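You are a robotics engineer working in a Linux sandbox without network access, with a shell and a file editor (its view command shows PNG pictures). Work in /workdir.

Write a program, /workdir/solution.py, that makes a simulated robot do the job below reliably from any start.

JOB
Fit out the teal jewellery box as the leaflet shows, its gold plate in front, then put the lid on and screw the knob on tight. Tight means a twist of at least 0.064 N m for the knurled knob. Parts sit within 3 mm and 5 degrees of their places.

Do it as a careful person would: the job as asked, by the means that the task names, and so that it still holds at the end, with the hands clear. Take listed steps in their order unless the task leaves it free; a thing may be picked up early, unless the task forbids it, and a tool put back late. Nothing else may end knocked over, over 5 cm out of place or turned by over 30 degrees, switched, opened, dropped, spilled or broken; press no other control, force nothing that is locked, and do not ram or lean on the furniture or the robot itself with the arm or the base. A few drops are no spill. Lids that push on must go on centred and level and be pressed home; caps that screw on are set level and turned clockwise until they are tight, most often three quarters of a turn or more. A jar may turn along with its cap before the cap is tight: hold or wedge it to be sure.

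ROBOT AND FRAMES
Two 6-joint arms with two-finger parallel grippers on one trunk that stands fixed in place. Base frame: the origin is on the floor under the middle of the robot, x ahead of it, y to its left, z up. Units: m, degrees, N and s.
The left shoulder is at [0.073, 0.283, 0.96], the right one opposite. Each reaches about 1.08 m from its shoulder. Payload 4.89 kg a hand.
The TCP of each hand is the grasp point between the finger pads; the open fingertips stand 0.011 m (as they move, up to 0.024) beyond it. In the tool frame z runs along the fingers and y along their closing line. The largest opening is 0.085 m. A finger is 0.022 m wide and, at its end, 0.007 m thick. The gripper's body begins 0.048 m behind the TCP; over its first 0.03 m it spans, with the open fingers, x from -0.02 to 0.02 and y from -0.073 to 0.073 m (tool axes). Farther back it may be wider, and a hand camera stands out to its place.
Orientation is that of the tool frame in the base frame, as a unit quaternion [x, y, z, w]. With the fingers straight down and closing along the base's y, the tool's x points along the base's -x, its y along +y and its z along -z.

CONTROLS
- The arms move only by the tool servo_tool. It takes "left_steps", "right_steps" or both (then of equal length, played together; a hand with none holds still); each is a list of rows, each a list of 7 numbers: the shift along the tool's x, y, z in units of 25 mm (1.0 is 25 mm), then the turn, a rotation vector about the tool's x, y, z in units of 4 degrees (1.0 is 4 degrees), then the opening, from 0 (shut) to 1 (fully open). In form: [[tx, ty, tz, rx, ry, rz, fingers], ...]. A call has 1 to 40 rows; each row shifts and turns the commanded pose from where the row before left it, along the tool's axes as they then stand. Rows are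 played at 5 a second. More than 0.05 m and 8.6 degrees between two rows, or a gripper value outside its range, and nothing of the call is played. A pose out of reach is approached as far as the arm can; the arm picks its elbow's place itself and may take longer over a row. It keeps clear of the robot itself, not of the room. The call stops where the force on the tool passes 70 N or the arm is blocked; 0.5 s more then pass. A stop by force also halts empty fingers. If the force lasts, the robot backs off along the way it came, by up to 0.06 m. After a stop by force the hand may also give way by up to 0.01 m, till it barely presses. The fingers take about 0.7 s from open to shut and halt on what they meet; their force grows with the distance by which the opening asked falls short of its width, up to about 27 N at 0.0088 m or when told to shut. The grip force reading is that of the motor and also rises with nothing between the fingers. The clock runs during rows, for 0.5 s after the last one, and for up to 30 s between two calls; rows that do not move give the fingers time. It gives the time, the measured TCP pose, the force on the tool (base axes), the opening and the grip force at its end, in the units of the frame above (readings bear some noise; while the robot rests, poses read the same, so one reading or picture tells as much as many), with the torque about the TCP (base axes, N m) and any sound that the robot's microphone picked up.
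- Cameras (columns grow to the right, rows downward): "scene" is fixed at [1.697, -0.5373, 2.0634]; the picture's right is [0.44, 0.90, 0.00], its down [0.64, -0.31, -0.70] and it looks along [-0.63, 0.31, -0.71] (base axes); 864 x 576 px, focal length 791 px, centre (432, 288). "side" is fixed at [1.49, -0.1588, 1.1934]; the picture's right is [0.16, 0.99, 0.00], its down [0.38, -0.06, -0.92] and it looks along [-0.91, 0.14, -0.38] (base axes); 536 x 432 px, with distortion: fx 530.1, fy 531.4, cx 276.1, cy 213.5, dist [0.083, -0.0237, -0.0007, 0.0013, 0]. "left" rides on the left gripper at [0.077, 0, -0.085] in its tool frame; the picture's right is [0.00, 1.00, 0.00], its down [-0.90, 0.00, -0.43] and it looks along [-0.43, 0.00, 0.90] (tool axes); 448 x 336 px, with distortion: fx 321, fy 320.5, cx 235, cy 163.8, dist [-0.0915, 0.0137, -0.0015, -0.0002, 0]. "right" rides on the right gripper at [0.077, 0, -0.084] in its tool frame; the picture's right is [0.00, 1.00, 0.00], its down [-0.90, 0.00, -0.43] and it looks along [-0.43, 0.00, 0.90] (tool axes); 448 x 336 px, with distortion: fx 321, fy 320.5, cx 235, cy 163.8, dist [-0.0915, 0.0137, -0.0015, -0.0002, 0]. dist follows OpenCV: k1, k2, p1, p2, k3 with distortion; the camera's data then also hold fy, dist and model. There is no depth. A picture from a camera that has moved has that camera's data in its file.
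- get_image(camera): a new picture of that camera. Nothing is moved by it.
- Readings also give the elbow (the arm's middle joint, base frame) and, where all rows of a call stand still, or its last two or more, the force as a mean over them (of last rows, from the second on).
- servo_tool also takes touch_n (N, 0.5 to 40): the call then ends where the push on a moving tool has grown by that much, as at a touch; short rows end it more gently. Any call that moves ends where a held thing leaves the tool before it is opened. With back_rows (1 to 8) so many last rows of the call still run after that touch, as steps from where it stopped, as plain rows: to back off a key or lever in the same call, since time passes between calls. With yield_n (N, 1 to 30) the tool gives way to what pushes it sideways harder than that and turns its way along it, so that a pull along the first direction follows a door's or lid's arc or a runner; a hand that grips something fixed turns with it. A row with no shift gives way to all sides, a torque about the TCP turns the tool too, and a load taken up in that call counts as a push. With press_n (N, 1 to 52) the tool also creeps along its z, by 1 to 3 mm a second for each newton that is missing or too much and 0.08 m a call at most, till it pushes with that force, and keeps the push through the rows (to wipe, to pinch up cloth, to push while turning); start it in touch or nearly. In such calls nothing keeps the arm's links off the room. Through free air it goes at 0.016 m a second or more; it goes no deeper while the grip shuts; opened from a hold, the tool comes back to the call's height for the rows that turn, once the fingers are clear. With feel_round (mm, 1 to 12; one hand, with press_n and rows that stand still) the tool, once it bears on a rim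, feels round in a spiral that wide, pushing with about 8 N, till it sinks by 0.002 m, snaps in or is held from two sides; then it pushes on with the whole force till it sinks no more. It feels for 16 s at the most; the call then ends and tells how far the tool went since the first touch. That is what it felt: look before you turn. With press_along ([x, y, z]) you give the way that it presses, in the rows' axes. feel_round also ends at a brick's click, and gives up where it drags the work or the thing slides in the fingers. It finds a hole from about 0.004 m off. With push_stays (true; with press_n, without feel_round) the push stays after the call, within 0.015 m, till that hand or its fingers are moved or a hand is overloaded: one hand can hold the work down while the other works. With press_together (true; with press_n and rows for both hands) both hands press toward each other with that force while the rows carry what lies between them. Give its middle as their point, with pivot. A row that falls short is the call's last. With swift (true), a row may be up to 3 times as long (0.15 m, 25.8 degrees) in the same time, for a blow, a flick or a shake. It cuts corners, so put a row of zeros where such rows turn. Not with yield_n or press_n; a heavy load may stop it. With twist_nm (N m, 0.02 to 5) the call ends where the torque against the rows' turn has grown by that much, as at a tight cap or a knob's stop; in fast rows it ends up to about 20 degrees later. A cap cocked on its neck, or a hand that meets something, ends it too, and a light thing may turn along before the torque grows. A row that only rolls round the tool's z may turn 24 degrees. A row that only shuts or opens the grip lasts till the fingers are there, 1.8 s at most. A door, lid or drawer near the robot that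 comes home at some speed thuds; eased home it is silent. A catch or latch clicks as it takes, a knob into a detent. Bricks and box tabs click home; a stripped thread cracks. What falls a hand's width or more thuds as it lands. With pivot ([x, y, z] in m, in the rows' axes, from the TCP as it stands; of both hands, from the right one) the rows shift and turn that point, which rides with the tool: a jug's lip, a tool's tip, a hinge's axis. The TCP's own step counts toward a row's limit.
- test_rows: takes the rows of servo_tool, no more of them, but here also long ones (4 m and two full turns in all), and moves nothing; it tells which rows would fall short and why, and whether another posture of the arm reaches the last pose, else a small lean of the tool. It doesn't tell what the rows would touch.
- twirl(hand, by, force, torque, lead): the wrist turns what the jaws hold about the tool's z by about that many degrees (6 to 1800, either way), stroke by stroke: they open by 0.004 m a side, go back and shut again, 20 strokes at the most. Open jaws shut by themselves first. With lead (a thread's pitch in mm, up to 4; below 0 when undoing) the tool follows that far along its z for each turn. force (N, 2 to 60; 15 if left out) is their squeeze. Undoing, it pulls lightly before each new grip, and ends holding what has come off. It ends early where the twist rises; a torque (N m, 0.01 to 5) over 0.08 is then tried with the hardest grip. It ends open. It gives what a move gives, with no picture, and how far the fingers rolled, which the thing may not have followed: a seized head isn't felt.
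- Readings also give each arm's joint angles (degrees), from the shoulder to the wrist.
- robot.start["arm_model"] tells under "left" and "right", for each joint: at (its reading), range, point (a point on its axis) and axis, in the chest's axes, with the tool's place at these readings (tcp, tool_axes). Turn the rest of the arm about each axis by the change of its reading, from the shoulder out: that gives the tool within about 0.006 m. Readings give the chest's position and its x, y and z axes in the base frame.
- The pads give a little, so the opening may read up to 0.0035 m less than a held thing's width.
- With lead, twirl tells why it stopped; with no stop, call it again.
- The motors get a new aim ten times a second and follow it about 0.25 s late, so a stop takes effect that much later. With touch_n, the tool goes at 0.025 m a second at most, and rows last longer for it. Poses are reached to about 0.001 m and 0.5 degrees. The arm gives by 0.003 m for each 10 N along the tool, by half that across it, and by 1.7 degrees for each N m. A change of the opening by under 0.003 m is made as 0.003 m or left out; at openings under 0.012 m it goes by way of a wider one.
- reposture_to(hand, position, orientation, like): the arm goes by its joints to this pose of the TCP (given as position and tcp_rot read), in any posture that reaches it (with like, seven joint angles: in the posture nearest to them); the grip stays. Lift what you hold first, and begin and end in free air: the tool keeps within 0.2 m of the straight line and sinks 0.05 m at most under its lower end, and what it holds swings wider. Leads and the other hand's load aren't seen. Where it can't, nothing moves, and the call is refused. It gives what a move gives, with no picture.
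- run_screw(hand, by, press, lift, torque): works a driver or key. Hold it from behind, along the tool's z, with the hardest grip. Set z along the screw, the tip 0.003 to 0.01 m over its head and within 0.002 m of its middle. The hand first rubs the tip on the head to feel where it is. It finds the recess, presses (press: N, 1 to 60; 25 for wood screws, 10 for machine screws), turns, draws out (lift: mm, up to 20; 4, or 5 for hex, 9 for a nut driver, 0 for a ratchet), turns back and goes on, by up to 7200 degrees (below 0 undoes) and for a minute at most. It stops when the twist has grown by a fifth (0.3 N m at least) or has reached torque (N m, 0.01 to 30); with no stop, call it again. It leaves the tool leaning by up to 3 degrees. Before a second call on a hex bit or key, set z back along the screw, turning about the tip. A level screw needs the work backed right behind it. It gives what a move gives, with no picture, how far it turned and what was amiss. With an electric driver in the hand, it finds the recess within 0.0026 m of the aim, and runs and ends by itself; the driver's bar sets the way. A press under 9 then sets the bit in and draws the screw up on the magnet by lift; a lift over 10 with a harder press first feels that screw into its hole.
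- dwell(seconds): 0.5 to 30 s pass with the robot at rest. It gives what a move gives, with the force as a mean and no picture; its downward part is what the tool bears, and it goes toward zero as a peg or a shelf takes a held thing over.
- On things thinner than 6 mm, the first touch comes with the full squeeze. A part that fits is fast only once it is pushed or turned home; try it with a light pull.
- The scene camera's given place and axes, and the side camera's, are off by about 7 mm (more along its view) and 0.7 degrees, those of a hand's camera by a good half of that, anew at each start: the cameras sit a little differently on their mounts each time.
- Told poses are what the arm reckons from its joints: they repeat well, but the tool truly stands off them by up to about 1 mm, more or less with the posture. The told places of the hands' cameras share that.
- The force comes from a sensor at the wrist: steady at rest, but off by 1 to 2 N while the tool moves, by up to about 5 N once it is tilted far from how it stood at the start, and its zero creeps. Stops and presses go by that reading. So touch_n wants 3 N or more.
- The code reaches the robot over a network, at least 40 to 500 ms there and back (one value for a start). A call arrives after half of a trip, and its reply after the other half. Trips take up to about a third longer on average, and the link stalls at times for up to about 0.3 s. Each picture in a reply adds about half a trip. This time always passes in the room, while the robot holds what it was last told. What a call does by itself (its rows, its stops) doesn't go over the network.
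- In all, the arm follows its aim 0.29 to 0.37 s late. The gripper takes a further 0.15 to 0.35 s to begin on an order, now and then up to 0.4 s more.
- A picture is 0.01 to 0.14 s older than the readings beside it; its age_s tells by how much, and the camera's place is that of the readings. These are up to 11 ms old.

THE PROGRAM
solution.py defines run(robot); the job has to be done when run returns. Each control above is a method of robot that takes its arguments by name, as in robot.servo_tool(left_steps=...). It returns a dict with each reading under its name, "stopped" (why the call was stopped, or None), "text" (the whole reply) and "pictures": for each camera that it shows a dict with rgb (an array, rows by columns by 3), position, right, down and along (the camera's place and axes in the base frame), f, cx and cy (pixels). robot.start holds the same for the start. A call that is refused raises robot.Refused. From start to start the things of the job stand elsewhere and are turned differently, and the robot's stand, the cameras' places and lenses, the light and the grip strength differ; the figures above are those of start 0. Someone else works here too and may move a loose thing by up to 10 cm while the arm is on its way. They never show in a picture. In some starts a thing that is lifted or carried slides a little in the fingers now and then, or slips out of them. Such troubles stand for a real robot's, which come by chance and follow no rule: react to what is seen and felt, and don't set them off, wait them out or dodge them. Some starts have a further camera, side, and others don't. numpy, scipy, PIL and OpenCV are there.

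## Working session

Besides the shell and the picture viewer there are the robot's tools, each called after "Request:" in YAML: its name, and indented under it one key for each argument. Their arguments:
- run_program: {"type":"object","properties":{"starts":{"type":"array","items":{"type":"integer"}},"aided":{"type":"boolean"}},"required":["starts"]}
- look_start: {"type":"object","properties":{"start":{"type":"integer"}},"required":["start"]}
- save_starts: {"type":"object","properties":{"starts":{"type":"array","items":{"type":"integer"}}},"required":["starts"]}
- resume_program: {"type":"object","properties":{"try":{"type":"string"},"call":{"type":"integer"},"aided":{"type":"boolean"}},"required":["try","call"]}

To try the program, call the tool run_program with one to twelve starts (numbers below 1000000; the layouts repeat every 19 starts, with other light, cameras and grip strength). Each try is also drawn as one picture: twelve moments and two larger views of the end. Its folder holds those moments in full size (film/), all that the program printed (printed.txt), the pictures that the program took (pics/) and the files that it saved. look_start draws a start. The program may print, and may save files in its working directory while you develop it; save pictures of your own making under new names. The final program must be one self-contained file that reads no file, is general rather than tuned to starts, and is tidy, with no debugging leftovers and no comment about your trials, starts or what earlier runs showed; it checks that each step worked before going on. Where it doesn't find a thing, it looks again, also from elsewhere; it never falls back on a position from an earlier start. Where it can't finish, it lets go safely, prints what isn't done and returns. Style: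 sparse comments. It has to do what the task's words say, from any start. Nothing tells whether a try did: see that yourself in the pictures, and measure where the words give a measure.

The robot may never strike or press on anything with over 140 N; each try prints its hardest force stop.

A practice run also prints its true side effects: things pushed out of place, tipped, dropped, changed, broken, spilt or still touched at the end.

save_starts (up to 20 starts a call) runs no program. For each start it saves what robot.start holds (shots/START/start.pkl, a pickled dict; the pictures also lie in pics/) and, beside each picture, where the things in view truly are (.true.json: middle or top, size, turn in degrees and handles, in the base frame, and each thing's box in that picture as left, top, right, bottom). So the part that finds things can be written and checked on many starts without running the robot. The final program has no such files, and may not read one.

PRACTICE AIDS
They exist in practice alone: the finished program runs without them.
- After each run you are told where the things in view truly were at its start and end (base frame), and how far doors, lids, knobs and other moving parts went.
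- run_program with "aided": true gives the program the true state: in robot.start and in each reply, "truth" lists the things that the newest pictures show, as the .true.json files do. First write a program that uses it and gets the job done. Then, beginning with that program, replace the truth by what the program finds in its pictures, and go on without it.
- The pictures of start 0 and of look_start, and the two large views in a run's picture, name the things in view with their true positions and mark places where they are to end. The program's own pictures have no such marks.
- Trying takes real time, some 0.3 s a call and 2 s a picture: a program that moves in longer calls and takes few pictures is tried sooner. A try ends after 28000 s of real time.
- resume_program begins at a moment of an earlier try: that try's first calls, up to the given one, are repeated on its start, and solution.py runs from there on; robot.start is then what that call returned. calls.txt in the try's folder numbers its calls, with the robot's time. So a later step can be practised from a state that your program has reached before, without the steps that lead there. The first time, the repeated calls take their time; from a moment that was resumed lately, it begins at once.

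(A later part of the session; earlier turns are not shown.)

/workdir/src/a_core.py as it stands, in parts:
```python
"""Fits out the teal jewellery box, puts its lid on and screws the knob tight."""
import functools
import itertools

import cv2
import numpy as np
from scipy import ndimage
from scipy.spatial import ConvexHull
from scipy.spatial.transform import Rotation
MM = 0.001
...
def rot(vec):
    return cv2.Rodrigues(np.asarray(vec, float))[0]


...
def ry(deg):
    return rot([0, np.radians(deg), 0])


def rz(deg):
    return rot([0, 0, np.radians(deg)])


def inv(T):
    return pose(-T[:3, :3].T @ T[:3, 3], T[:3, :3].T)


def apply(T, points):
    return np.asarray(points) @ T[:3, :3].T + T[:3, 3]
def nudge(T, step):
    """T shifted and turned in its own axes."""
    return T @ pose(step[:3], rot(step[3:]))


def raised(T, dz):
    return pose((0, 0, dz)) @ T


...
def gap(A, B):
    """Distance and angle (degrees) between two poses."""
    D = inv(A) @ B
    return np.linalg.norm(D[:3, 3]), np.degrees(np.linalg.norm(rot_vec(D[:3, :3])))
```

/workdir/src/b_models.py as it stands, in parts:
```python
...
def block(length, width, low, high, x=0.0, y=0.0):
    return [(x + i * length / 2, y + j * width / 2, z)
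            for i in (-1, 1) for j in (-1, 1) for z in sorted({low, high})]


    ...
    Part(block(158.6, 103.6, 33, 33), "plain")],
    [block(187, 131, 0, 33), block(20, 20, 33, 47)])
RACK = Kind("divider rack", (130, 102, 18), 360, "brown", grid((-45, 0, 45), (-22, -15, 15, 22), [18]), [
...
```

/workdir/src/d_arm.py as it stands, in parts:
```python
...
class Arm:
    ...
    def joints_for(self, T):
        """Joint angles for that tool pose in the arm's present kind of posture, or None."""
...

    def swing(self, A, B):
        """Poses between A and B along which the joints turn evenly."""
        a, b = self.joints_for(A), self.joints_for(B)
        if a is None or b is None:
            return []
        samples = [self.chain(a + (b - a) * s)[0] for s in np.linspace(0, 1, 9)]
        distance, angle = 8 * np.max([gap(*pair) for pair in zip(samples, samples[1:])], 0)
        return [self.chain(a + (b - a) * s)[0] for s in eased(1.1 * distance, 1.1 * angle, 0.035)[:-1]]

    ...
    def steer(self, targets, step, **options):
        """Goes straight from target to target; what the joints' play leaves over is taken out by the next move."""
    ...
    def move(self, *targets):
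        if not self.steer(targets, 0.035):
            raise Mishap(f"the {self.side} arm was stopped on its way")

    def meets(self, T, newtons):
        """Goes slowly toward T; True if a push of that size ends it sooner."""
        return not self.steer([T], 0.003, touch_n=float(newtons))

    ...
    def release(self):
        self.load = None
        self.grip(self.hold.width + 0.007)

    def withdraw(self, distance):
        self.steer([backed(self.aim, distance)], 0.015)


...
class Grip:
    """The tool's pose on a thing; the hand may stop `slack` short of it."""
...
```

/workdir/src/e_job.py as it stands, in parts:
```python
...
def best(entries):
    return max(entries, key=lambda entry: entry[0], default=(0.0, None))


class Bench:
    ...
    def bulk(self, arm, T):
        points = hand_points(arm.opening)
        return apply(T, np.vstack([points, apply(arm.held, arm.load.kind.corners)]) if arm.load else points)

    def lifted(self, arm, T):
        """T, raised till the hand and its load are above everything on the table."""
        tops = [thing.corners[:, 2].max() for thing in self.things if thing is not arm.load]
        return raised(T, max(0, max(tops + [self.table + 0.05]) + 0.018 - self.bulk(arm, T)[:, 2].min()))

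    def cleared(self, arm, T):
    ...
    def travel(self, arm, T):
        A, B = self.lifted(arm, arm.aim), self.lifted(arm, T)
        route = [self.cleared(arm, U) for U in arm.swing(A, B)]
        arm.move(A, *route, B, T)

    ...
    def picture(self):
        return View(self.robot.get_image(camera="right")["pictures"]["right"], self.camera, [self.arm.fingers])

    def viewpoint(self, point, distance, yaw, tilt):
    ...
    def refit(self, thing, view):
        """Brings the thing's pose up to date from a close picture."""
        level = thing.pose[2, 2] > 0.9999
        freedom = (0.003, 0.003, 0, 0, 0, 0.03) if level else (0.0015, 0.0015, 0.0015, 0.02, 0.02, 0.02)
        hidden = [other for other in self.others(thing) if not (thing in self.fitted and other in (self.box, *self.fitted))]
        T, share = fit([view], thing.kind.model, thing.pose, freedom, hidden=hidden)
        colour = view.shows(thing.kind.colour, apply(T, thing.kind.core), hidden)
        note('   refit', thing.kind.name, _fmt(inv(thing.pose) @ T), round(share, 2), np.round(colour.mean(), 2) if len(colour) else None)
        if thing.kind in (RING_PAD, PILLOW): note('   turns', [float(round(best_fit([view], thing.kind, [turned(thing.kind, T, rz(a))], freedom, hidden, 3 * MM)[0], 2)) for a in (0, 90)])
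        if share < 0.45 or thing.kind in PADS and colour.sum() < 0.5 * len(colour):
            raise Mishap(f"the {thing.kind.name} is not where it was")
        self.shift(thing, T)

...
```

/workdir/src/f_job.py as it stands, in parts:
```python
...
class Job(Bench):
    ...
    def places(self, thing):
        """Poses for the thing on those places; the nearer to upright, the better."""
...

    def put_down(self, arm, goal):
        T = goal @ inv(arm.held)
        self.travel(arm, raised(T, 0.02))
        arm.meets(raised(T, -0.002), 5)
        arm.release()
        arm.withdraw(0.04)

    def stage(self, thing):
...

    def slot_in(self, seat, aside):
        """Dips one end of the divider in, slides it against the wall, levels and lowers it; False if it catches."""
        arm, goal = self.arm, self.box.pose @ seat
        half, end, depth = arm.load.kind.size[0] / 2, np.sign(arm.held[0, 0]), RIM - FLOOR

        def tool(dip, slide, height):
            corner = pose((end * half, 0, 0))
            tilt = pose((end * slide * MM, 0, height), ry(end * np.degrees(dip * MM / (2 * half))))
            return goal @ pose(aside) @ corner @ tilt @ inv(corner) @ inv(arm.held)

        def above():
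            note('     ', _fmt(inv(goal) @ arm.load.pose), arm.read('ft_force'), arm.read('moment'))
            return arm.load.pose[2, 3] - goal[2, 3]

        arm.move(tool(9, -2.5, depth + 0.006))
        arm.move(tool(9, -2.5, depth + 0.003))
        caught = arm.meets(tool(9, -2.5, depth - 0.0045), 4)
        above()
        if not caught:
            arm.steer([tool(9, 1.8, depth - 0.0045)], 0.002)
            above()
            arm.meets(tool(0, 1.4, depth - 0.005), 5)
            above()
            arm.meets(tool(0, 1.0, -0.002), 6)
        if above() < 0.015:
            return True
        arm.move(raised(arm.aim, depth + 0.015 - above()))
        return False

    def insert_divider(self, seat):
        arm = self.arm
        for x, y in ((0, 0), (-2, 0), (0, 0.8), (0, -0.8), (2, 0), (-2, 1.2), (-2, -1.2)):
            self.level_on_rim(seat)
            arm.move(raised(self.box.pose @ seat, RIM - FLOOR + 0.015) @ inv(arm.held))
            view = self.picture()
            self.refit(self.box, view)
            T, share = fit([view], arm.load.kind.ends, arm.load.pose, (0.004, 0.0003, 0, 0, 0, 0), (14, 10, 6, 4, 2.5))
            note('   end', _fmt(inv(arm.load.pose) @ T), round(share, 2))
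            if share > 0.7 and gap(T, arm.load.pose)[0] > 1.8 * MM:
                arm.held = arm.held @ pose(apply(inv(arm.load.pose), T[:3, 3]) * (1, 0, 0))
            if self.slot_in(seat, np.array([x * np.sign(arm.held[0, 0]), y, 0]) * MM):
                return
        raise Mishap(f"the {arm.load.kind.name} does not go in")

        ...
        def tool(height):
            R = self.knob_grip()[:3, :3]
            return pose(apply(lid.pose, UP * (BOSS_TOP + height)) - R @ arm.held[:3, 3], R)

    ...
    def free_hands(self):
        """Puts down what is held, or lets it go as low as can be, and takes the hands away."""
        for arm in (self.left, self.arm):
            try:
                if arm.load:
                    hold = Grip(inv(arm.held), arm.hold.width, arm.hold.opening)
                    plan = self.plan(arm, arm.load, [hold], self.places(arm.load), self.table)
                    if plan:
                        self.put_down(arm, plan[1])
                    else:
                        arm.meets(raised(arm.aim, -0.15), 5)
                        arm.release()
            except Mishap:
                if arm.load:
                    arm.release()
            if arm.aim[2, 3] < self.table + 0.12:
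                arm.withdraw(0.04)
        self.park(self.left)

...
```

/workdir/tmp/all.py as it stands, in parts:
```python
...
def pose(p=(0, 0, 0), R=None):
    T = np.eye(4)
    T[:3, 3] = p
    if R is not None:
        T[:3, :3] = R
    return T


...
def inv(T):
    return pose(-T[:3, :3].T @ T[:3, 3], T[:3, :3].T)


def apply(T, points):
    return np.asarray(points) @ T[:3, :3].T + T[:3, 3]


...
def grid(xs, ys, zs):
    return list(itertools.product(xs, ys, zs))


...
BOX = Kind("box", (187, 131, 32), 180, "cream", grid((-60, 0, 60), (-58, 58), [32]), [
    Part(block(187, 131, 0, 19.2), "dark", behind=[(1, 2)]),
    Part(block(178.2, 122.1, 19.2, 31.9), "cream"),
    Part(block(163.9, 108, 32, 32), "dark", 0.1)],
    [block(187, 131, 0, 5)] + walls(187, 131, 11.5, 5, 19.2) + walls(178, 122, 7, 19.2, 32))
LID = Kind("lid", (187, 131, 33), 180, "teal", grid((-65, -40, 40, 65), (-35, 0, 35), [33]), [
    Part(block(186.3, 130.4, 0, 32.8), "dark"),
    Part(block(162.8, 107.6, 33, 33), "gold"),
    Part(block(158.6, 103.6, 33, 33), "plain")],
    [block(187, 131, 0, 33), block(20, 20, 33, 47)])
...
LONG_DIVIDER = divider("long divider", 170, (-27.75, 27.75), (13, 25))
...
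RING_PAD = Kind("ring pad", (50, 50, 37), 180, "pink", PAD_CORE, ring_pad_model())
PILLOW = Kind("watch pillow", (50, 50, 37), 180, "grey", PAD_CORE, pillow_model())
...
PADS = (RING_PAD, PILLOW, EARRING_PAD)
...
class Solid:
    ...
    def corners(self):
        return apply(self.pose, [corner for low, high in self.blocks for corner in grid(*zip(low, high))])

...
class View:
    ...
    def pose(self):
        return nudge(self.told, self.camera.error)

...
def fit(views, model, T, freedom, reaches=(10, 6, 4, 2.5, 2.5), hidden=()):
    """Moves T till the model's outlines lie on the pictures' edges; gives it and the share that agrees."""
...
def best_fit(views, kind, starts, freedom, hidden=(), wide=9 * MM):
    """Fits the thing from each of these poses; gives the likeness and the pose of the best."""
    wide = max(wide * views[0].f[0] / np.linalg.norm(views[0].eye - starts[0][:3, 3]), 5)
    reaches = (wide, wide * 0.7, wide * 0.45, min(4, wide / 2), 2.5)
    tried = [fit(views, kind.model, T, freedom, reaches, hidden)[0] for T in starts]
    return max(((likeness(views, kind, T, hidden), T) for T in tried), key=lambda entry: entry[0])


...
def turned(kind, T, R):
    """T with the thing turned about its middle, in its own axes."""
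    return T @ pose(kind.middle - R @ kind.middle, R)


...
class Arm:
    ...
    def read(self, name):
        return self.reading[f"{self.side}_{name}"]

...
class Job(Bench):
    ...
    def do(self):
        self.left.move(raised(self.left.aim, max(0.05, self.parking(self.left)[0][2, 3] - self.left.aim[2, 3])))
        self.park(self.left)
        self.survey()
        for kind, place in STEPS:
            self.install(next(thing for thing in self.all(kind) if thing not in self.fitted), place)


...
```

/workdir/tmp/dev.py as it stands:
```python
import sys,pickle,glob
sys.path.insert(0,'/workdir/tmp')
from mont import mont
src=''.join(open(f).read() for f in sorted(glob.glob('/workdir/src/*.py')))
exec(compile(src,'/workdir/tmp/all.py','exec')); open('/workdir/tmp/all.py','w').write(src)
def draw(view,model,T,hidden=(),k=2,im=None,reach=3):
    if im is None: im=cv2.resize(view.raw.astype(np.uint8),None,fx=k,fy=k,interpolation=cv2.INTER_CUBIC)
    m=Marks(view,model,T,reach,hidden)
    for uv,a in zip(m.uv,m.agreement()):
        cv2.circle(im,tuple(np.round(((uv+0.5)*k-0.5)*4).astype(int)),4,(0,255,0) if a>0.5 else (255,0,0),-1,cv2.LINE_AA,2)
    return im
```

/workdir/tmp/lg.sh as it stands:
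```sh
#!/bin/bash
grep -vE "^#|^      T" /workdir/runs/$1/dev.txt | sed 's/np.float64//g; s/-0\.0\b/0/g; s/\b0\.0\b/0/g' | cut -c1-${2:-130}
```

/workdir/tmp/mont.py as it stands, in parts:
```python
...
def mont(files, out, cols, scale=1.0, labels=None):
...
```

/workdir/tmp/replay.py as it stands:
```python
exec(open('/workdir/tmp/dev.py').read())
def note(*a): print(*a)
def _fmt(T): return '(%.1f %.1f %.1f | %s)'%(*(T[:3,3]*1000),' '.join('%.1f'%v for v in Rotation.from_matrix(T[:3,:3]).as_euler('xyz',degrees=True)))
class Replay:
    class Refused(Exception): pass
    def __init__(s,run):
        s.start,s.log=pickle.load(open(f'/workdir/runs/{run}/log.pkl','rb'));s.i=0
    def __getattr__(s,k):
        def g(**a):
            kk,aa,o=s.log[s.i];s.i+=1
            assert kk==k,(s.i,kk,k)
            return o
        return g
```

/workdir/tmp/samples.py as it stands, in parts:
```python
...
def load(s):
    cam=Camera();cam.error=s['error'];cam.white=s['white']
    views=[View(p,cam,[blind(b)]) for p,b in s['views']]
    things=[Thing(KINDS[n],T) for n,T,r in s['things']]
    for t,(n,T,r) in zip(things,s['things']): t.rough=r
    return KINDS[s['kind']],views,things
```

```bash
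cd /workdir && for s in 021_start12 022_start0 022_start1 022_start6 022_start9; do echo "--- $s"; tmp/lg.sh $s 110 | awk '/===== long/{f=1} /===== ring/{f=0} f' | grep -vE "plan|refit long|refit short|inspect" | head -42; done
```

```text
--- 021_start12
===== long divider 0 (369.9 101.3 748.1 | 0 0 -18.4)
   refit box (-0.2 0 0 | 0 0 0) 0.95 1.0
   slid 0.7
   refit box (0 0.1 0 | 0 0 0) 0.95 1.0
   end (0.9 0.4 0 | 0 0 0) 0.96
      (-2.6 -0.1 30.6 | -0.3 3.2 0.3) [0, 0.7, 0.2] [-0.03, 0, -0.02]
      (-2.6 -0.1 30.6 | -0.3 3.2 0.3) [0, 0.7, 0.2] [-0.03, 0, -0.02]
      (-2.6 -0.1 30.6 | -0.3 3.2 0.3) [0, 0.7, 0.2] [-0.03, 0, -0.02]
   slid 0
   refit box (0.2 -0.1 0 | 0 0 0) 0.96 1.0
   end (1.3 0.3 0 | 0 0 0) 0.95
      (-4.5 -0.1 26.8 | 0.1 2.8 0.2) [0.1, 0, 0] [-0.03, 0, 0]
      (-0.1 -0.1 26.7 | 0.1 2.8 0.3) [0.3, 0.2, 0.1] [-0.02, 0.04, 0.01]
      (-0.5 -0.1 21.9 | 0.1 0.5 -0.3) [-0.1, 0.3, -0.2] [-0.04, 0.01, 0.02]
      (-1.1 0.2 0.1 | 0.1 0 -0.3) [-0.3, -0.3, 0.8] [0.03, -0.05, -0.01]
   press 0.4
   refit box (0.6 0.7 0 | 0 0 -0.1) 0.97 1.0
===== short divider 0 (346.6 31.0 748.1 | 0 0 -18.4)
   refit box (0.3 -0.1 0 | 0 0 0) 0.98 1.0
   slid 0.4
   refit box (-0.2 -0.1 0 | 0 0 0) 0.98 1.0
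   end (0.5 -0.9 0 | 0 0 0) 0.91
      (-2.6 0.3 26.8 | -0.2 5.2 0) [-0.3, -0.1, 0.3] [0.01, -0.06, 0.01]
      (1.5 -0.1 27.2 | -0.2 5.0 0) [-1.3, 1.3, 0.4] [-0.03, -0.1, -0.01]
      (2.1 -0.2 22.1 | 0.1 0.2 0) [-0.1, 0, -0.1] [0, -0.02, 0]
      (1.9 0.1 12.7 | 0.2 0 0) [0.6, 0.1, 1.0] [-0.03, 0.06, -0.01]
   press 0.4
   refit box (0 1.7 0 | 0 0 -0.4) 0.97 1.0
===== short divider 0 (358.2 66.2 748.1 | 0 0 -18.4)
   refit box (-0.4 0.2 0 | 0 0 0) 0.97 1.0
   slid 0.6
   refit box (0.1 0 0 | 0 0 0) 0.96 1.0
   end (0.5 -1.0 0 | 0 0 0) 0.92
      (-2.4 0 26.9 | -0.2 4.8 0.1) [0.1, 0, 0.5] [-0.01, -0.01, 0.02]
      (1.6 0.3 27.6 | 0.5 4.8 0.3) [-0.6, 1.5, 1.2] [-0.06, 0.01, 0]
      (1.9 0 21.2 | 0 -0.2 -0.3) [0.2, 0.3, 0.3] [-0.04, 0.03, 0]
      (1.4 0 12.2 | 0 -0.2 0.2) [0.3, 0.1, 0.2] [0, 0, 0.01]
   press 0.2
   refit box (0.3 1.6 0 | 0 0 0.4) 0.98 1.0
--- 022_start0
===== long divider 0 (421.8 190.0 748.2 | 0 0 16.1)
   refit box (0.1 -0.3 0 | 0 0 0) 0.98 1.0
   slid 0.2
   refit box (-0.1 0.3 0 | 0 0 0) 0.96 1.0
   end (0.1 0.4 0 | 0 0 0) 0.95
      (2.5 0 27.1 | -0.1 -2.9 0.5) [0.2, -0.5, -0.6] [0.06, 0.01, 0.02]
      (-2.0 -0.1 26.4 | -0.2 -2.9 -0.1) [1.2, -0.4, -0.7] [0.03, 0.02, 0.01]
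      (-2.0 -0.2 21.6 | 0.2 0 0) [0.2, 0.8, -0.4] [-0.12, 0.03, 0.01]
      (-0.6 -0.3 -0.2 | 0.2 0 0) [0, 0.4, 3.8] [-0.06, 0.03, 0.02]
   press -0.5
   refit box (-0.8 0.1 0 | 0 0 0) 0.97 1.0
===== short divider 0 (442.3 118.9 748.2 | 0 0 16.1)
   refit box (0 -0.2 0 | 0 0 0) 0.95 1.0
   slid 3.1
   refit box (0.1 0.1 0 | 0 0 0) 0.95 1.0
   end (-0.5 -1.4 0 | 0 0 0) 0.87
      (2.3 0.1 26.7 | 0 -4.7 0) [0.3, -0.7, 0] [0.12, 0.04, 0.02]
      (-1.1 -0.5 26.8 | 0.1 -5.3 0) [-0.1, 1.2, 0.9] [-0.04, -0.01, 0]
      (-1.4 0.3 22.1 | -0.1 0.2 0) [0.1, 0, -0.7] [0, 0.01, 0.01]
      (-1.8 -0.1 -1.2 | -0.2 0.1 0) [0.3, -0.4, 3.1] [-0.13, 0.06, 0.01]
   press -0.6
   refit box (0 -1.9 0 | 0 0 0.4) 0.96 1.0
===== short divider 0 (432.1 154.5 748.2 | 0 0 16.1)
   refit box (0.5 0.2 0 | 0 0 0) 0.97 1.0
   slid 1.1
   refit box (-0.3 0 0 | 0 0 0) 0.97 1.0
   end (-0.8 -1.2 0 | 0 0 0) 0.83
      (2.2 -0.1 26.4 | 0.2 -4.9 0) [-0.6, -0.1, 0.8] [0.01, -0.1, 0]
      (-1.3 -0.2 27.9 | 0.2 -4.9 0) [-0.7, 0.7, 0.6] [0.04, -0.1, -0.01]
      (-1.7 0.1 22.2 | -0.2 0.1 0.1) [0.2, -0.3, 0.3] [0.05, 0.02, 0.02]
      (-1.0 -0.2 0.7 | -0.3 0.5 0.1) [0.2, -1.2, 1.3] [0.15, 0, 0.01]
   press -0.7
   refit box (0.5 -1.6 0 | 0 0 -0.3) 0.98 1.0
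--- 022_start1
===== long divider 0 (379.3 166.5 749.1 | 0 0 -12.6)
   refit box (-0.2 0.2 0 | 0 0 0) 0.95 1.0
   slid 0.7
   refit box (0.3 0 0 | 0 0 0) 0.97 1.0
   end (1.8 0.9 0 | 0 0 0) 0.84
      (-2.8 0.2 30.3 | 0.4 3.0 0.4) [1.0, -0.1, -0.3] [0.03, -0.04, -0.01]
      (-2.8 0.2 30.3 | 0.4 3.0 0.4) [1.0, -0.1, -0.3] [0.03, -0.04, -0.01]
      (-2.8 0.2 30.3 | 0.4 3.0 0.4) [1.0, -0.1, -0.3] [0.03, -0.04, -0.01]
   slid -0.1
   refit box (-0.1 -0.1 0 | 0 0 0) 0.95 1.0
   end (-0.2 0.5 0 | 0 0 0) 0.86
      (-4.0 -0.1 27.3 | -0.2 3.1 -0.1) [0, -0.5, -0.1] [0.07, 0.01, 0.01]
      (-1.1 0.5 26.4 | 0.3 3.0 0.1) [0.8, -0.3, 0] [-0.02, 0, 0.03]
      (-0.5 -0.2 24.2 | 0.4 0.8 0) [0.4, 0.2, 0.2] [0, -0.01, 0]
      (-0.4 -0.3 19.9 | 0.4 1.1 0) [0.2, -0.5, 0.1] [0.07, 0.03, -0.01]
      (-0.4 -0.3 19.9 | 0.4 1.1 0) [0.2, -0.5, 0.1] [0.07, 0.03, -0.01]
   slid -0.5
   refit box (2.5 0.3 0 | 0 0 0) 0.94 1.0
   end (0.1 0.6 0 | 0 0 0) 0.84
      (-2.5 0.3 30.3 | -0.2 2.4 -0.1) [0.5, 0.3, 0.6] [0.03, 0.02, -0.03]
      (-2.5 0.3 30.3 | -0.2 2.4 -0.1) [0.5, 0.3, 0.6] [0.03, 0.02, -0.03]
      (-2.5 0.3 30.3 | -0.2 2.4 -0.1) [0.5, 0.3, 0.6] [0.03, 0.02, -0.03]
   slid -0.1
   refit box (-0.4 -0.1 0 | 0 0 0) 0.94 1.0
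   end (-0.3 0.6 0 | 0 0 0) 0.88
      (-2.5 -1.4 27.3 | -0.3 3.1 0.1) [0.3, -0.2, -0.1] [0.03, 0.05, 0.01]
      (1.1 -0.2 27.1 | 0.4 3.1 0.3) [0.4, -0.3, 0.2] [0.03, -0.07, 0.01]
      (1.1 -0.7 21.7 | -0.1 0 -0.1) [0, 0.5, 0.2] [-0.01, 0.02, 0.03]
      (1.0 -0.7 -0.1 | -0.1 0 -0.2) [0.1, 0, 4.7] [-0.06, -0.04, -0.01]
   press -0.5
   refit box (1.1 0.1 0 | 0 0 0) 0.96 1.0
===== short divider 0 (363.1 94.2 749.1 | 0 0 -12.6)
   refit box (-0.1 0.1 0 | 0 0 0) 0.92 1.0
   slid 0.8
   refit box (0 0 0 | 0 0 0) 0.93 1.0
   end (1.0 -0.6 0 | 0 0 0) 0.9
      (-2.4 -0.5 26.8 | 0.1 4.7 0.2) [0.2, -0.3, 0.2] [0.05, 0.02, 0.02]
      (1.8 -0.2 27.2 | 0.1 4.7 0.2) [0.4, 1.4, 0.7] [0.02, 0.04, 0]
      (1.2 0 22.0 | -0.1 0.2 -0.2) [0.4, 0.1, 0.3] [0, 0.04, 0.01]
      (1.5 0.5 0 | 0 0.2 -0.2) [0.4, 0.9, 3.8] [0, 0.06, 0.05]
   press -0.4
   refit box (-0.2 2.1 0 | 0 0 -0.5) 0.96 1.0
--- 022_start6
===== long divider 0 (359.3 57.2 748.2 | 0 0 -12.3)
   refit box (0 0 0 | 0 0 0) 0.96 1.0
   slid 3.6
   refit box (0 0 0 | 0 0 0) 0.97 1.0
   end (0.8 0.3 0 | 0 0 0) 0.94
      (-2.8 0.3 27.3 | 0.2 3.2 0) [-0.3, 0, -0.4] [0.06, -0.05, -0.01]
      (2.2 0.1 27.0 | 0.1 3.1 0.1) [1.0, 0.3, -0.2] [0.07, 0.03, -0.01]
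      (1.6 -0.2 21.7 | -0.1 0 0) [-0.2, -0.8, -0.2] [0.12, -0.02, 0.01]
      (1.0 0.2 -0.1 | -0.1 0.4 0.1) [0, -0.2, -0.3] [0.03, 0, 0.01]
   press 0.3
   refit box (-2.9 -0.3 0 | 0 0 0) 0.94 1.0
===== short divider 0 (343.5 -15.1 748.2 | 0 0 -12.3)
MISHAP the short divider has slipped out
===== short divider 1 (343.7 -15.3 807.7 | 0.1 0.4 -12.2)
   follow box (-0.1 -0.1 0 | 0 0 0) 0.98
   follow divider rack (0.2 -0.7 0 | 0 0 0.1) 0.99
   locate short divider [ 0.344 -0.015  0.76 ] 0.83 (342.5 -15.5 774.5 | 178.1 0 167.8)
   refit box (0.1 0.1 0 | 0 0 0) 0.96 1.0
   slid 1.5
   refit box (-0.1 -0.1 0 | 0 0 0) 0.93 1.0
   end (-0.2 0.7 0 | 0 0 0) 0.91
      (2.3 0.4 26.6 | 0.1 -5.0 0.1) [-0.2, -0.5, 0.8] [0.06, -0.02, 0]
      (-2.0 -0.5 26.9 | 0 -4.5 0) [-0.4, 0.4, -0.2] [0, -0.04, 0.01]
      (-1.4 0.3 22.2 | 0 0.2 0) [0, -0.2, -0.2] [0.05, 0, 0]
      (-1.4 0.6 12.7 | 0 0.2 0) [-0.1, -0.6, 1.4] [0.06, 0, 0.02]
   press 0.2
   refit box (-0.2 -1.8 0 | 0 0 0.5) 0.98 1.0
===== short divider 0 (351.4 20.2 748.2 | 0 0 -12.2)
   refit box (0.2 0.2 0 | 0 0 0) 0.97 1.0
   slid 0.7
   refit box (-0.1 -0.1 0 | 0 0 0) 0.97 1.0
   end (0.4 -0.5 0 | 0 0 0) 0.9
      (-2.7 0.3 27.5 | 0.1 5.0 0.3) [0, -0.1, -0.3] [0.02, -0.01, 0]
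      (2.0 -0.2 26.9 | -0.3 4.7 -0.3) [-0.9, 1.8, 1.3] [-0.02, -0.04, -0.03]
      (2.3 0.5 21.5 | 0.2 0 0.1) [-0.6, -0.5, -0.1] [0.08, -0.09, 0]
      (1.3 1.0 -0.2 | 0.2 0 0.1) [-1.1, -0.5, 4.1] [-0.2, -0.11, -0.01]
   press 0.1
   refit box (0.1 -2.1 0 | 0 0 -0.5) 0.97 1.0
--- 022_start9
===== long divider 0 (437.8 190.4 746.9 | 0 0 -14.6)
   refit box (0.2 0 0 | 0 0 0) 0.98 1.0
   slid -1.1
   refit box (0 -0.2 0 | 0 0 0) 0.96 1.0
   end (0.7 -0.3 0 | 0 0 0) 0.8
      (-2.6 0.3 27.3 | 0.1 2.9 -0.1) [0.5, -0.2, 0.4] [0.04, 0.08, 0.01]
      (0.9 -0.3 27.1 | -0.2 3.3 0.4) [2.0, 0.4, 0.7] [-0.03, 0.06, 0]
      (1.4 0.4 22.0 | 0.3 0.3 -0.1) [0.2, 0.3, 0] [-0.03, 0.03, 0.01]
      (1.6 0.1 -0.3 | -0.1 0 -0.1) [-1.0, -0.2, 3.1] [-0.01, 0, 0.01]
   press 0.1
   refit box (-3.3 0.4 0 | 0 0 0) 0.94 1.0
===== short divider 0 (419.2 118.8 746.9 | 0 0 -14.6)
   refit box (-0.5 0.1 0 | 0 0 0) 0.94 1.0
   slid -1.6
   refit box (0.2 -0.3 0 | 0 0 0) 0.94 1.0
   end (0.6 -0.8 0 | 0 0 0) 0.86
      (-2.4 0.1 26.9 | 0.1 4.9 0) [0.5, 0, 0.2] [0, 0.07, 0.02]
      (1.1 0.4 27.1 | 0.1 4.9 0.1) [-0.2, 1.7, 1.1] [0, 0.01, 0.01]
      (1.9 -0.1 21.8 | -0.3 0 0) [0.4, 0.3, 0.2] [-0.03, 0.05, 0]
      (0.8 -0.2 -0.1 | -0.2 -0.1 0) [-0.3, -0.9, 5.1] [0.1, 0.1, 0.02]
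   press 0
   refit box (0 -1.7 0 | 0 0 0.4) 0.96 1.0
===== short divider 0 (428.5 154.6 746.9 | 0 0 -14.6)
   refit box (-0.3 0.6 0 | 0 0 0) 0.95 1.0
   slid -0.3
   refit box (0.2 -0.3 0 | 0 0 0) 0.94 1.0
   end (0.3 -0.8 0 | 0 0 0) 0.87
      (-2.2 0.1 27.0 | 0.2 4.7 0.3) [0.3, 0.1, -0.1] [0.02, 0.04, 0.01]
      (0.9 -0.3 27.3 | -0.2 5.1 -0.2) [0.1, 1.7, 0.6] [-0.04, -0.01, 0.02]
      (1.5 -0.3 21.3 | 0.2 0 0.1) [0.4, 0.2, 0.1] [0, 0.06, 0]
      (1.6 0.2 -0.1 | 0.2 0.2 0.1) [-0.7, -0.8, 4.7] [0.23, 0.07, 0.03]
   press 0
   refit box (0.1 -1.2 0 | 0 0 -0.3) 0.97 1.0
```

```bash
cd /workdir && cat > tmp/t_end2.py <<'E'
exec(open('/workdir/tmp/replay.py').read())
class Stop(Exception): pass
ims=[]
def note(*a): pass
S=Job.slot_in
for run_ in sys.argv[1:]:
    r=Replay(run_);job=Job(r);seen=[]
    def slot(self,seat,aside):
        arm=self.arm
        if arm.load not in seen:
            seen.append(arm.load)
            o=[l for l in r.log[:r.i] if l[0]=='get_image'][-1][2]
            v=View(o['pictures']['right'],job.camera,[job.arm.fingers])
            T,sh=fit([v],arm.load.kind.ends,arm.load.pose,(0.004,0.003,0,0,0,0.02),(14,10,6,4,2.5))
            e=np.sign(arm.held[0,0]);h=arm.load.kind.size[0]/2
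            print(run_,arm.load.kind.name,np.round(apply(inv(arm.pose)@T,[[e*h,0,0.026],[e*(h-0.05),0,0.026]])[:,1]*1000,2),round(sh,2))
            im=draw(v,arm.load.kind.ends,arm.load.pose,(),3,reach=6)
            ims.append(im[:,3*235-130:3*235+130])
            if len(seen)==2: raise Stop
        return S(self,seat,aside)
    Job.slot_in=slot
    try: job.do()
    except Stop: pass
    print(np.round(job.camera.error[:3]*1000,1),np.round(np.degrees(job.camera.error[3:]),2))
mont(ims,'/workdir/tmp/a.png',6,1)
E
python3 tmp/t_end2.py 021_start12 022_start0 022_start9
```

```text
021_start12 long divider [-0.49 -0.46] 0.97
021_start12 short divider [0.88 0.92] 0.92
[-0.6 -0.5  9. ] [ 0.05  0.12 -0.02]
022_start0 long divider [0.42 0.36] 0.95
022_start0 short divider [-1.42 -1.57] 0.9
[1.4 0.9 4.6] [0.15 0.36 0.39]
022_start9 long divider [0.26 0.32] 0.8
022_start9 short divider [0.9  0.85] 0.88
[-2.1 -0.7 13.7] [-0.09 -0.01 -0.07]
```

View /workdir/tmp/a.png

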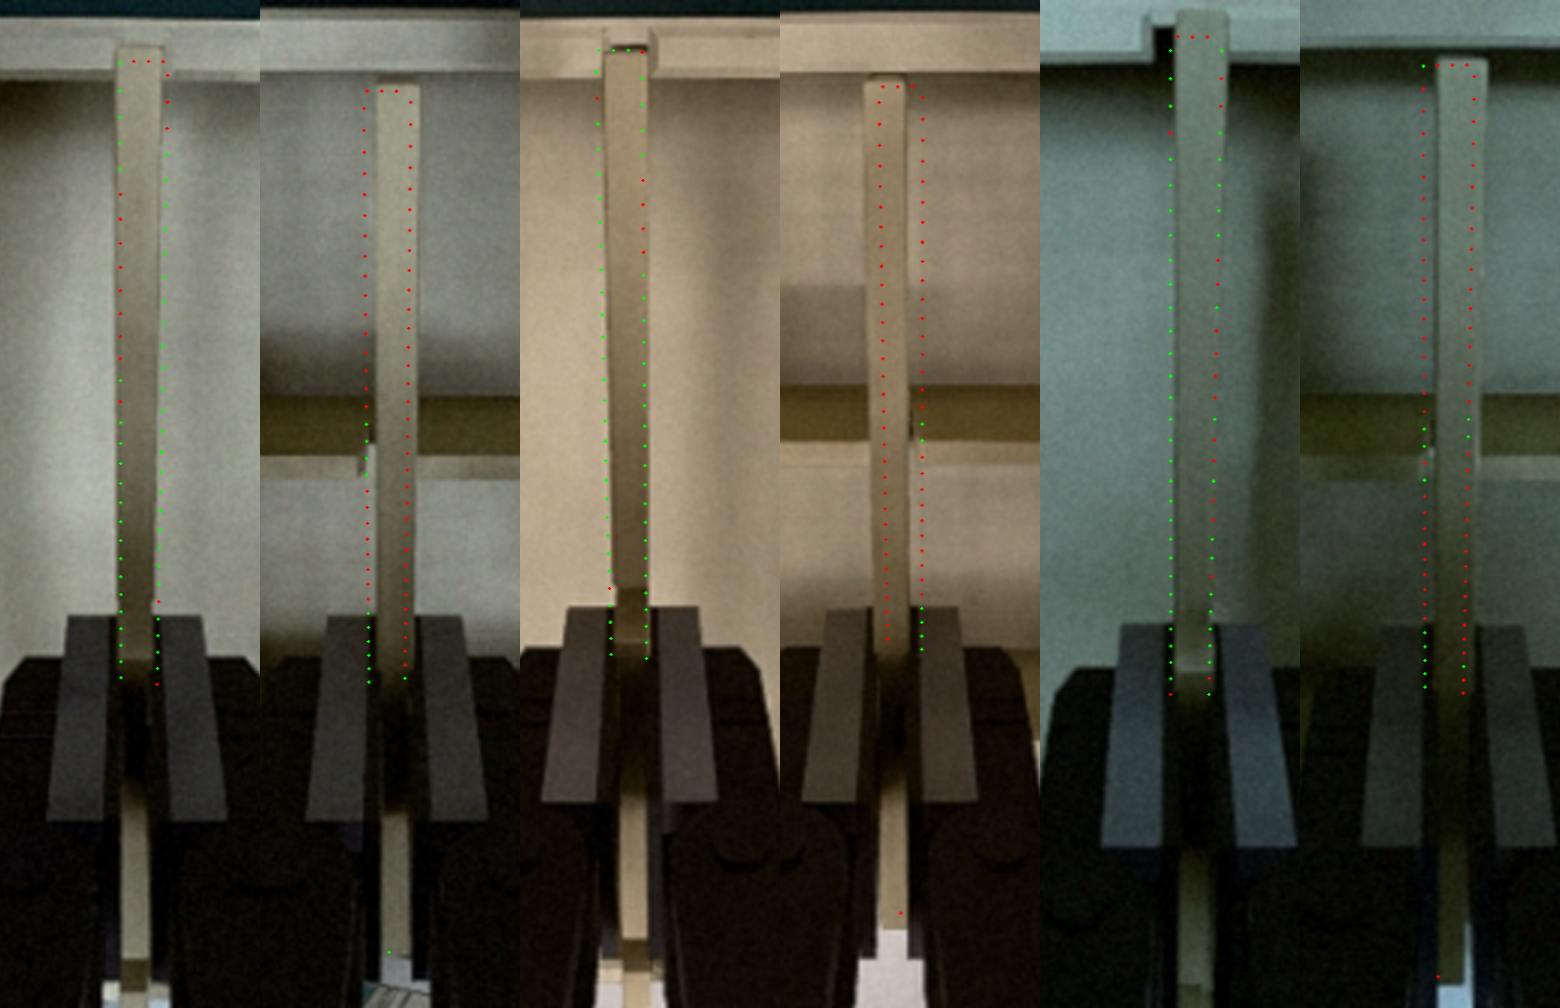

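```bash
cd /workdir && cat > tmp/t_m.py <<'E'
exec(open('/workdir/tmp/replay.py').read())
P=lambda o,h='right':pose(o[h+'_position'],Rotation.from_quat(o[h+'_tcp_rot']).as_matrix())
def told(p):
    axes = np.column_stack([p[k] for k in ("right", "down", "along")]);return pose(p["position"], Rotation.from_matrix(axes).as_matrix())
start,log=pickle.load(open(f'/workdir/runs/{sys.argv[1]}/log.pkl','rb'))
M=inv(P(start))@told(start['pictures']['right']);print(_fmt(M))
k=0
for i,(kk,a,o) in enumerate(log):
    if kk=='get_image':
        prev=log[i-1];nxt=log[i+1]
        T=told(o['pictures']['right'])@inv(M)
        print(i+1,len(prev[1].get('right_steps',[])),_fmt(inv(P(prev[2]))@T),o['pictures']['right'].get('age_s'),prev[2]['right_tcp_rot'])
        k+=1
        if k>30: break
print(o.keys(),o['text'][:600])
E
python3 tmp/t_m.py 022_start0
```

```text
(75.7 0.1 -85.0 | -25.6 -0.0 90.0)
4 9 (0.2 -0.3 -0.2 | -0.1 0.0 0.0) 0.096 [-0.132, 0.988, -0.011, -0.086]
6 10 (0.6 -0.3 -0.1 | -0.1 -0.0 0.1) 0.097 [-0.128, 0.988, -0.013, -0.086]
8 11 (0.5 -0.2 -0.2 | -0.1 0.0 0.1) 0.077 [-0.128, 0.988, -0.013, -0.086]
10 11 (0.3 -0.1 -0.5 | -0.0 0.1 0.0) 0.101 [-0.132, 0.987, -0.011, -0.086]
12 10 (0.4 0.1 -0.2 | -0.1 0.0 -0.0) 0.085 [-0.129, 0.991, 0.0, -0.044]
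14 10 (0.2 -0.3 -0.1 | -0.1 0.0 -0.0) 0.079 [-0.135, 0.989, 0.046, 0.031]
16 12 (0.4 0.9 -0.3 | -0.0 0.1 0.1) 0.103 [0.341, 0.94, 0.0, 0.0]
18 14 (-0.0 -0.0 0.2 | 0.0 0.0 0.1) 0.085 [-0.17, 0.967, 0.035, 0.187]
20 15 (0.9 -1.0 0.1 | 0.0 0.1 0.0) 0.078 [0.712, -0.699, -0.049, -0.049]
22 7 (1.1 -0.8 -0.2 | 0.0 0.0 0.0) 0.103 [-0.703, 0.704, -0.073, -0.074]
24 15 (2.2 -0.7 0.0 | -0.1 0.2 0.1) 0.086 [0.985, -0.173, 0.001, 0.0]
26 26 (0.5 -0.2 -0.1 | 0.0 0.1 0.0) 0.085 [-0.14, 0.99, 0.0, -0.001]
32 12 (0.3 0.1 -0.0 | 0.0 -0.0 -0.0) 0.107 [-0.005, 1.0, -0.001, 0.005]
37 3 (0.5 0.5 0.1 | -0.0 -0.0 0.1) 0.079 [-0.006, 1.0, 0.001, -0.001]
51 16 (1.3 -1.2 -0.3 | 0.1 0.0 0.1) 0.081 [0.709, -0.702, 0.052, 0.047]
53 15 (0.1 -0.3 -0.1 | 0.0 -0.0 0.0) 0.084 [-0.141, 0.99, -0.002, 0.0]
59 16 (1.1 -1.2 0.1 | 0.1 0.0 0.0) 0.091 [0.71, -0.705, -0.001, 0.001]
64 3 (1.0 -1.2 -0.3 | 0.1 0.1 -0.0) 0.106 [0.711, -0.703, 0.0, -0.001]
78 6 (1.1 -1.0 -0.2 | 0.1 0.1 0.0) 0.085 [0.712, -0.699, 0.047, 0.048]
80 15 (0.3 -0.1 -0.3 | -0.1 0.0 0.0) 0.105 [-0.141, 0.99, -0.002, 0.0]
86 16 (1.2 -1.3 -0.2 | 0.1 -0.0 0.1) 0.106 [0.715, -0.699, 0.001, 0.002]
91 3 (1.0 -1.2 -0.1 | 0.0 0.0 0.0) 0.081 [0.714, -0.7, 0.001, -0.002]
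105 6 (1.0 -1.1 0.1 | -0.0 0.1 -0.0) 0.091 [0.714, -0.697, 0.049, 0.046]
107 16 (1.5 -1.2 0.1 | 0.1 0.1 -0.0) 0.081 [0.831, -0.556, -0.003, 0.001]
113 13 (1.2 -0.9 -0.0 | -0.0 0.1 -0.0) 0.103 [0.711, -0.703, 0.002, -0.003]
124 6 (1.3 -0.9 -0.0 | 0.0 0.0 0.0) 0.088 [0.708, -0.703, 0.048, 0.051]
126 17 (0.9 -1.3 0.2 | 0.0 0.1 0.0) 0.083 [0.698, -0.695, -0.124, -0.123]
132 15 (1.2 -1.3 0.1 | 0.0 0.0 -0.0) 0.086 [0.702, -0.69, -0.124, -0.121]
143 7 (1.1 -1.1 0.1 | 0.0 0.1 -0.0) 0.078 [0.709, -0.702, 0.051, 0.045]
145 12 (1.6 -0.9 -0.1 | 0.1 0.0 0.0) 0.09 [0.907, -0.422, 0.0, 0.001]
151 26 (0.0 0.3 -0.1 | 0.1 -0.0 0.0) 0.08 [-0.007, 1.0, 0.002, -0.003]
dict_keys(['stopped', 'text', 'taken', 'truth', 'pictures']) taken
```

```bash
cd /workdir && cp -r src hold/src_v2 && python3 - <<'E'
import re
def sub(f,a,b,n=1):
    s=open(f).read();assert s.count(a)>=1,(f,a);open(f,'w').write(s.replace(a,b) if n==0 else s.replace(a,b,n))
sub('src/a_core.py','''def inv(T):
    return pose(-T[:3, :3].T @ T[:3, 3], T[:3, :3].T)


''','')
sub('src/a_core.py','''import numpy as np
''','''import numpy as np
from numpy.linalg import inv
''')
sub('src/b_models.py','block(20, 20, 33, 47)])','block(20, 20, 33, 41), block(5, 5, 41, 47)])')
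sub('src/e_job.py','''        return View(self.robot.get_image(camera="right")["pictures"]["right"], self.camera, [self.arm.fingers])
''','''        """A new picture, placed by the tool's own reading so that what is seen agrees with where the hand goes."""
        view = View(self.robot.get_image(camera="right")["pictures"]["right"], self.camera, [self.arm.fingers])
        view.told[:3, 3] += self.arm.pose[:3, 3] - (view.told @ inv(self.mount))[:3, 3]
        return view
''')
E
cat > tmp/sub.py <<'E'
def sub(f,a,b,n=1):
    f='/workdir/src/'+f;s=open(f).read();assert s.count(a)>=1,(f,a);open(f,'w').write(s.replace(a,b) if n==0 else s.replace(a,b,n))
E
cat > tmp/t_end3.py <<'E'
exec(open('/workdir/tmp/replay.py').read())
class Stop(Exception): pass
def note(*a): pass
S=Job.slot_in;Pi=Job.picture
def pic(self):
    self.last=Pi(self);return self.last
Job.picture=pic
for run_ in sys.argv[1:]:
    r=Replay(run_);job=Job(r);seen=[]
    def slot(self,seat,aside):
        arm=self.arm
        if arm.load not in seen:
            seen.append(arm.load);v=self.last
            T,sh=fit([v],arm.load.kind.ends,arm.load.pose,(0.004,0.003,0,0,0,0.02),(14,10,6,4,2.5))
            e=np.sign(arm.held[0,0]);h=arm.load.kind.size[0]/2
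            print(run_,arm.load.kind.name,np.round(apply(inv(arm.pose)@T,[[e*h,0,0.026],[e*(h-0.05),0,0.026]])[:,1]*1000,2),round(sh,2),_fmt(inv(arm.load.pose)@T))
            if len(seen)==2: raise Stop
        return S(self,seat,aside)
    Job.slot_in=slot
    try: job.do()
    except (Stop,AssertionError): pass
    print(np.round(job.camera.error[:3]*1000,1),np.round(np.degrees(job.camera.error[3:]),2))
E
(python3 tmp/t_end3.py 021_start12 022_start0 022_start9 022_start1 > tmp/o1.txt 2>&1 & python3 tmp/t_end3.py 022_start10 022_start13 022_start6 > tmp/o2.txt 2>&1; wait); cat tmp/o1.txt tmp/o2.txt
```

```text
021_start12 long divider [-0.03  0.04] 0.96 (0.6 -0.1 0.0 | 0.0 0.0 0.1)
021_start12 short divider [0.05 0.07] 0.92 (-0.2 -0.1 0.0 | -0.0 0.0 0.0)
[0.3 0.5 9.1] [ 0.09  0.15 -0.01]
022_start0 long divider [ 0.01 -0.  ] 0.95 (0.1 -0.0 0.0 | -0.0 0.0 -0.0)
022_start0 short divider [-0.2 -0.1] 0.93 (0.4 -0.1 -0.0 | 0.0 0.0 0.1)
[ 1.5 -0.1  4.4] [0.2  0.34 0.42]
022_start9 long divider [0.33 0.28] 0.83 (-0.0 -0.2 0.0 | 0.0 0.0 -0.1)
[-2.1 -0.6 15. ] [-0.09 -0.05  0.01]
022_start1 long divider [ 0.02 -0.12] 0.89 (0.2 0.2 0.0 | 0.0 0.0 -0.2)
022_start1 short divider [-0.42 -0.12] 0.93 (-0.4 0.1 0.0 | 0.0 0.0 0.3)
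[ 4.4 -0.5  2.5] [-0.24  0.11 -0.01]
022_start10 long divider [-0.23 -0.21] 0.96 (0.3 -0.2 0.0 | 0.0 0.0 0.0)
022_start10 short divider [-0.08 -0.18] 0.9 (0.2 -0.2 0.0 | 0.0 0.0 -0.1)
[-0.4  0.2 -3.8] [0.06 0.34 0.22]
022_start13 long divider [0.1  0.11] 0.96 (0.5 -0.1 0.0 | 0.0 0.0 0.0)
022_start13 short divider [0.08 0.03] 0.91 (-0.7 -0.0 -0.0 | 0.0 0.0 -0.1)
[ 0.9  3.1 -0.4] [-0.23 -0.26 -0.28]
022_start6 long divider [0.03 0.04] 0.93 (-0.0 -0.0 0.0 | 0.0 0.0 0.0)
022_start6 short divider [-0.28 -0.02] 0.93 (0.5 -0.0 0.0 | 0.0 0.0 0.3)
[3.5 3.  1.5] [ 0.04 -0.3  -0.16]
```

```bash
cd /workdir && python3 - <<'E'
exec(open('tmp/sub.py').read())
sub('d_arm.py','''    def swing(self, A, B):''','''    def within_reach(self, T):
        """T, drawn toward the arm's base as far as the elbow needs."""
        inward = (self.base - T[:3, 3]) * (1, 1, 0)
        for back in np.arange(0, 0.12, 0.005):
            U = pose(back * inward / np.linalg.norm(inward)) @ T
            q = self.joints_for(U)
            if q is not None and q[2] > self.limits[2, 0] + 4:
                return U
        return T

    def swing(self, A, B):''')
sub('e_job.py','''        return raised(T, max(0, max(tops + [self.table + 0.05]) + 0.018 - self.bulk(arm, T)[:, 2].min()))
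''','''        rise = max(tops + [self.table + 0.05]) + 0.018 - self.bulk(arm, T)[:, 2].min()
        return arm.within_reach(raised(T, rise)) if rise > 0 else T
''')
sub('e_job.py','''        T, share = fit([view], thing.kind.model, thing.pose, freedom, hidden=hidden)
''','''        T, share = fit([view], thing.kind.model, thing.pose, freedom, hidden=hidden)
        if share < 0.8 and thing.kind in (BOX, LID):
            T, share = max((fit([view], thing.kind.model, nudge(thing.pose, [x, y, 0, 0, 0, 0]), freedom, hidden=hidden)
                            for x, y in grid(*[(-5 * MM, 0, 5 * MM)] * 2, [0])[::1] and itertools.product((-5 * MM, 0, 5 * MM), repeat=2)), key=lambda entry: entry[1])
''')
sub('e_job.py','''            T, share = max((fit([view], thing.kind.model, nudge(thing.pose, [x, y, 0, 0, 0, 0]), freedom, hidden=hidden)
                            for x, y in grid(*[(-5 * MM, 0, 5 * MM)] * 2, [0])[::1] and itertools.product((-5 * MM, 0, 5 * MM), repeat=2)), key=lambda entry: entry[1])
''','''            starts = [thing.pose @ pose(np.array(shift) * MM) for shift in grid((-6, 0, 6), (-6, 0, 6), [0])]
            share, T = best(fit([view], thing.kind.model, start, freedom, hidden=hidden)[::-1] for start in starts)
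''')
sub('e_job.py','''        if thing.kind in (RING_PAD, PILLOW): note('   turns', [float(round(best_fit([view], thing.kind, [turned(thing.kind, T, rz(a))], freedom, hidden, 3 * MM)[0], 2)) for a in (0, 90)])
''','')
sub('e_job.py','''        if share < 0.45 or thing.kind in PADS''','''        if share < (0.6 if thing is self.box else 0.45) or thing.kind in PADS''')
sub('f_job.py','''    def put_down(self, arm, goal):
        T = goal @ inv(arm.held)
        self.travel(arm, raised(T, 0.02))
        arm.meets(raised(T, -0.002), 5)
        arm.release()
        arm.withdraw(0.04)
''','''    def let_down(self, arm):
        """Lowers the load till something bears it, and lets go."""
        arm.meets(raised(arm.aim, self.table - 0.002 - arm.load.corners[:, 2].min()), 5)
        arm.release()
        arm.withdraw(0.04)

    def put_down(self, arm, goal):
        self.travel(arm, raised(goal @ inv(arm.held), 0.02))
        self.let_down(arm)
''')
sub('f_job.py','''            try:
                if arm.load:
                    hold = Grip(inv(arm.held), arm.hold.width, arm.hold.opening)
                    plan = self.plan(arm, arm.load, [hold], self.places(arm.load), self.table)
                    if plan:
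                        self.put_down(arm, plan[1])
                    else:
                        arm.meets(raised(arm.aim, -0.15), 5)
                        arm.release()
            except Mishap:
                if arm.load:
                    arm.release()
            if arm.aim''','''            with contextlib.suppress(Mishap):
                if arm.load:
                    hold = Grip(inv(arm.held), arm.hold.width, arm.hold.opening)
                    plan = self.plan(arm, arm.load, [hold], self.places(arm.load), self.table)
                    if plan:
                        self.put_down(arm, plan[1])
            with contextlib.suppress(Mishap):
                if arm.load:
                    self.let_down(arm)
            if arm.aim''')
sub('a_core.py','import functools\n','import contextlib\nimport functools\n')
sub('f_job.py','''    def slot_in(self, seat, aside):''','''    def slot_in(self, seat, near, far):''')
sub('f_job.py','''            corner = pose((end * half, 0, 0))
            tilt = pose((end * slide * MM, 0, height), ry(end * np.degrees(dip * MM / (2 * half))))
            return goal @ pose(aside) @ corner @ tilt @ inv(corner) @ inv(arm.held)
''','''            corner = pose((end * half, 0, 0))
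            tilt = pose((end * slide * MM, near * MM, height), rot(end * np.array([0, dip, near - far]) * MM / (2 * half)))
            return goal @ corner @ tilt @ inv(corner) @ inv(arm.held)
''')
sub('f_job.py','''        arm.move(tool(9, -2.5, depth + 0.006))
        arm.move(tool(9, -2.5, depth + 0.003))
        caught = arm.meets(tool(9, -2.5, depth - 0.0045), 4)
        above()
        if not caught:
            arm.steer([tool(9, 1.8, depth - 0.0045)], 0.002)
            above()
            arm.meets(tool(0, 1.4, depth - 0.005), 5)
            above()
            arm.meets(tool(0, 1.0, -0.002), 6)
''','''        short = -1.5 if arm.load.kind is LONG_DIVIDER else -2.5
        arm.move(tool(9, short, depth + 0.006))
        arm.move(tool(9, short, depth + 0.003))
        caught = arm.meets(tool(9, short, depth - 0.0045), 4)
        above()
        if not caught:
            arm.steer([tool(9, 1.1, depth - 0.0045)], 0.002)
            above()
            arm.meets(tool(0, 0.9, depth - 0.005), 5)
            above()
            arm.meets(tool(0, 0.1, -0.002), 6)
''')
sub('f_job.py','''        for x, y in ((0, 0), (-2, 0), (0, 0.8), (0, -0.8), (2, 0), (-2, 1.2), (-2, -1.2)):''','''        for near, far in ((0, 0), (0, 0), (0.7, 0.7), (-0.7, -0.7), (0.4, -0.8), (-0.4, 0.8), (0, 0)):''')
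sub('f_job.py','''            if self.slot_in(seat, np.array([x * np.sign(arm.held[0, 0]), y, 0]) * MM):''','''            if self.slot_in(seat, near, far):''')
sub('f_job.py','''gap(T, arm.load.pose)[0] > 1.8 * MM:
                arm.held = arm.held''','''gap(T, arm.load.pose)[0] > 1.2 * MM:
                arm.held = arm.held''')
E
./build.sh
```

```text
(no output)
```

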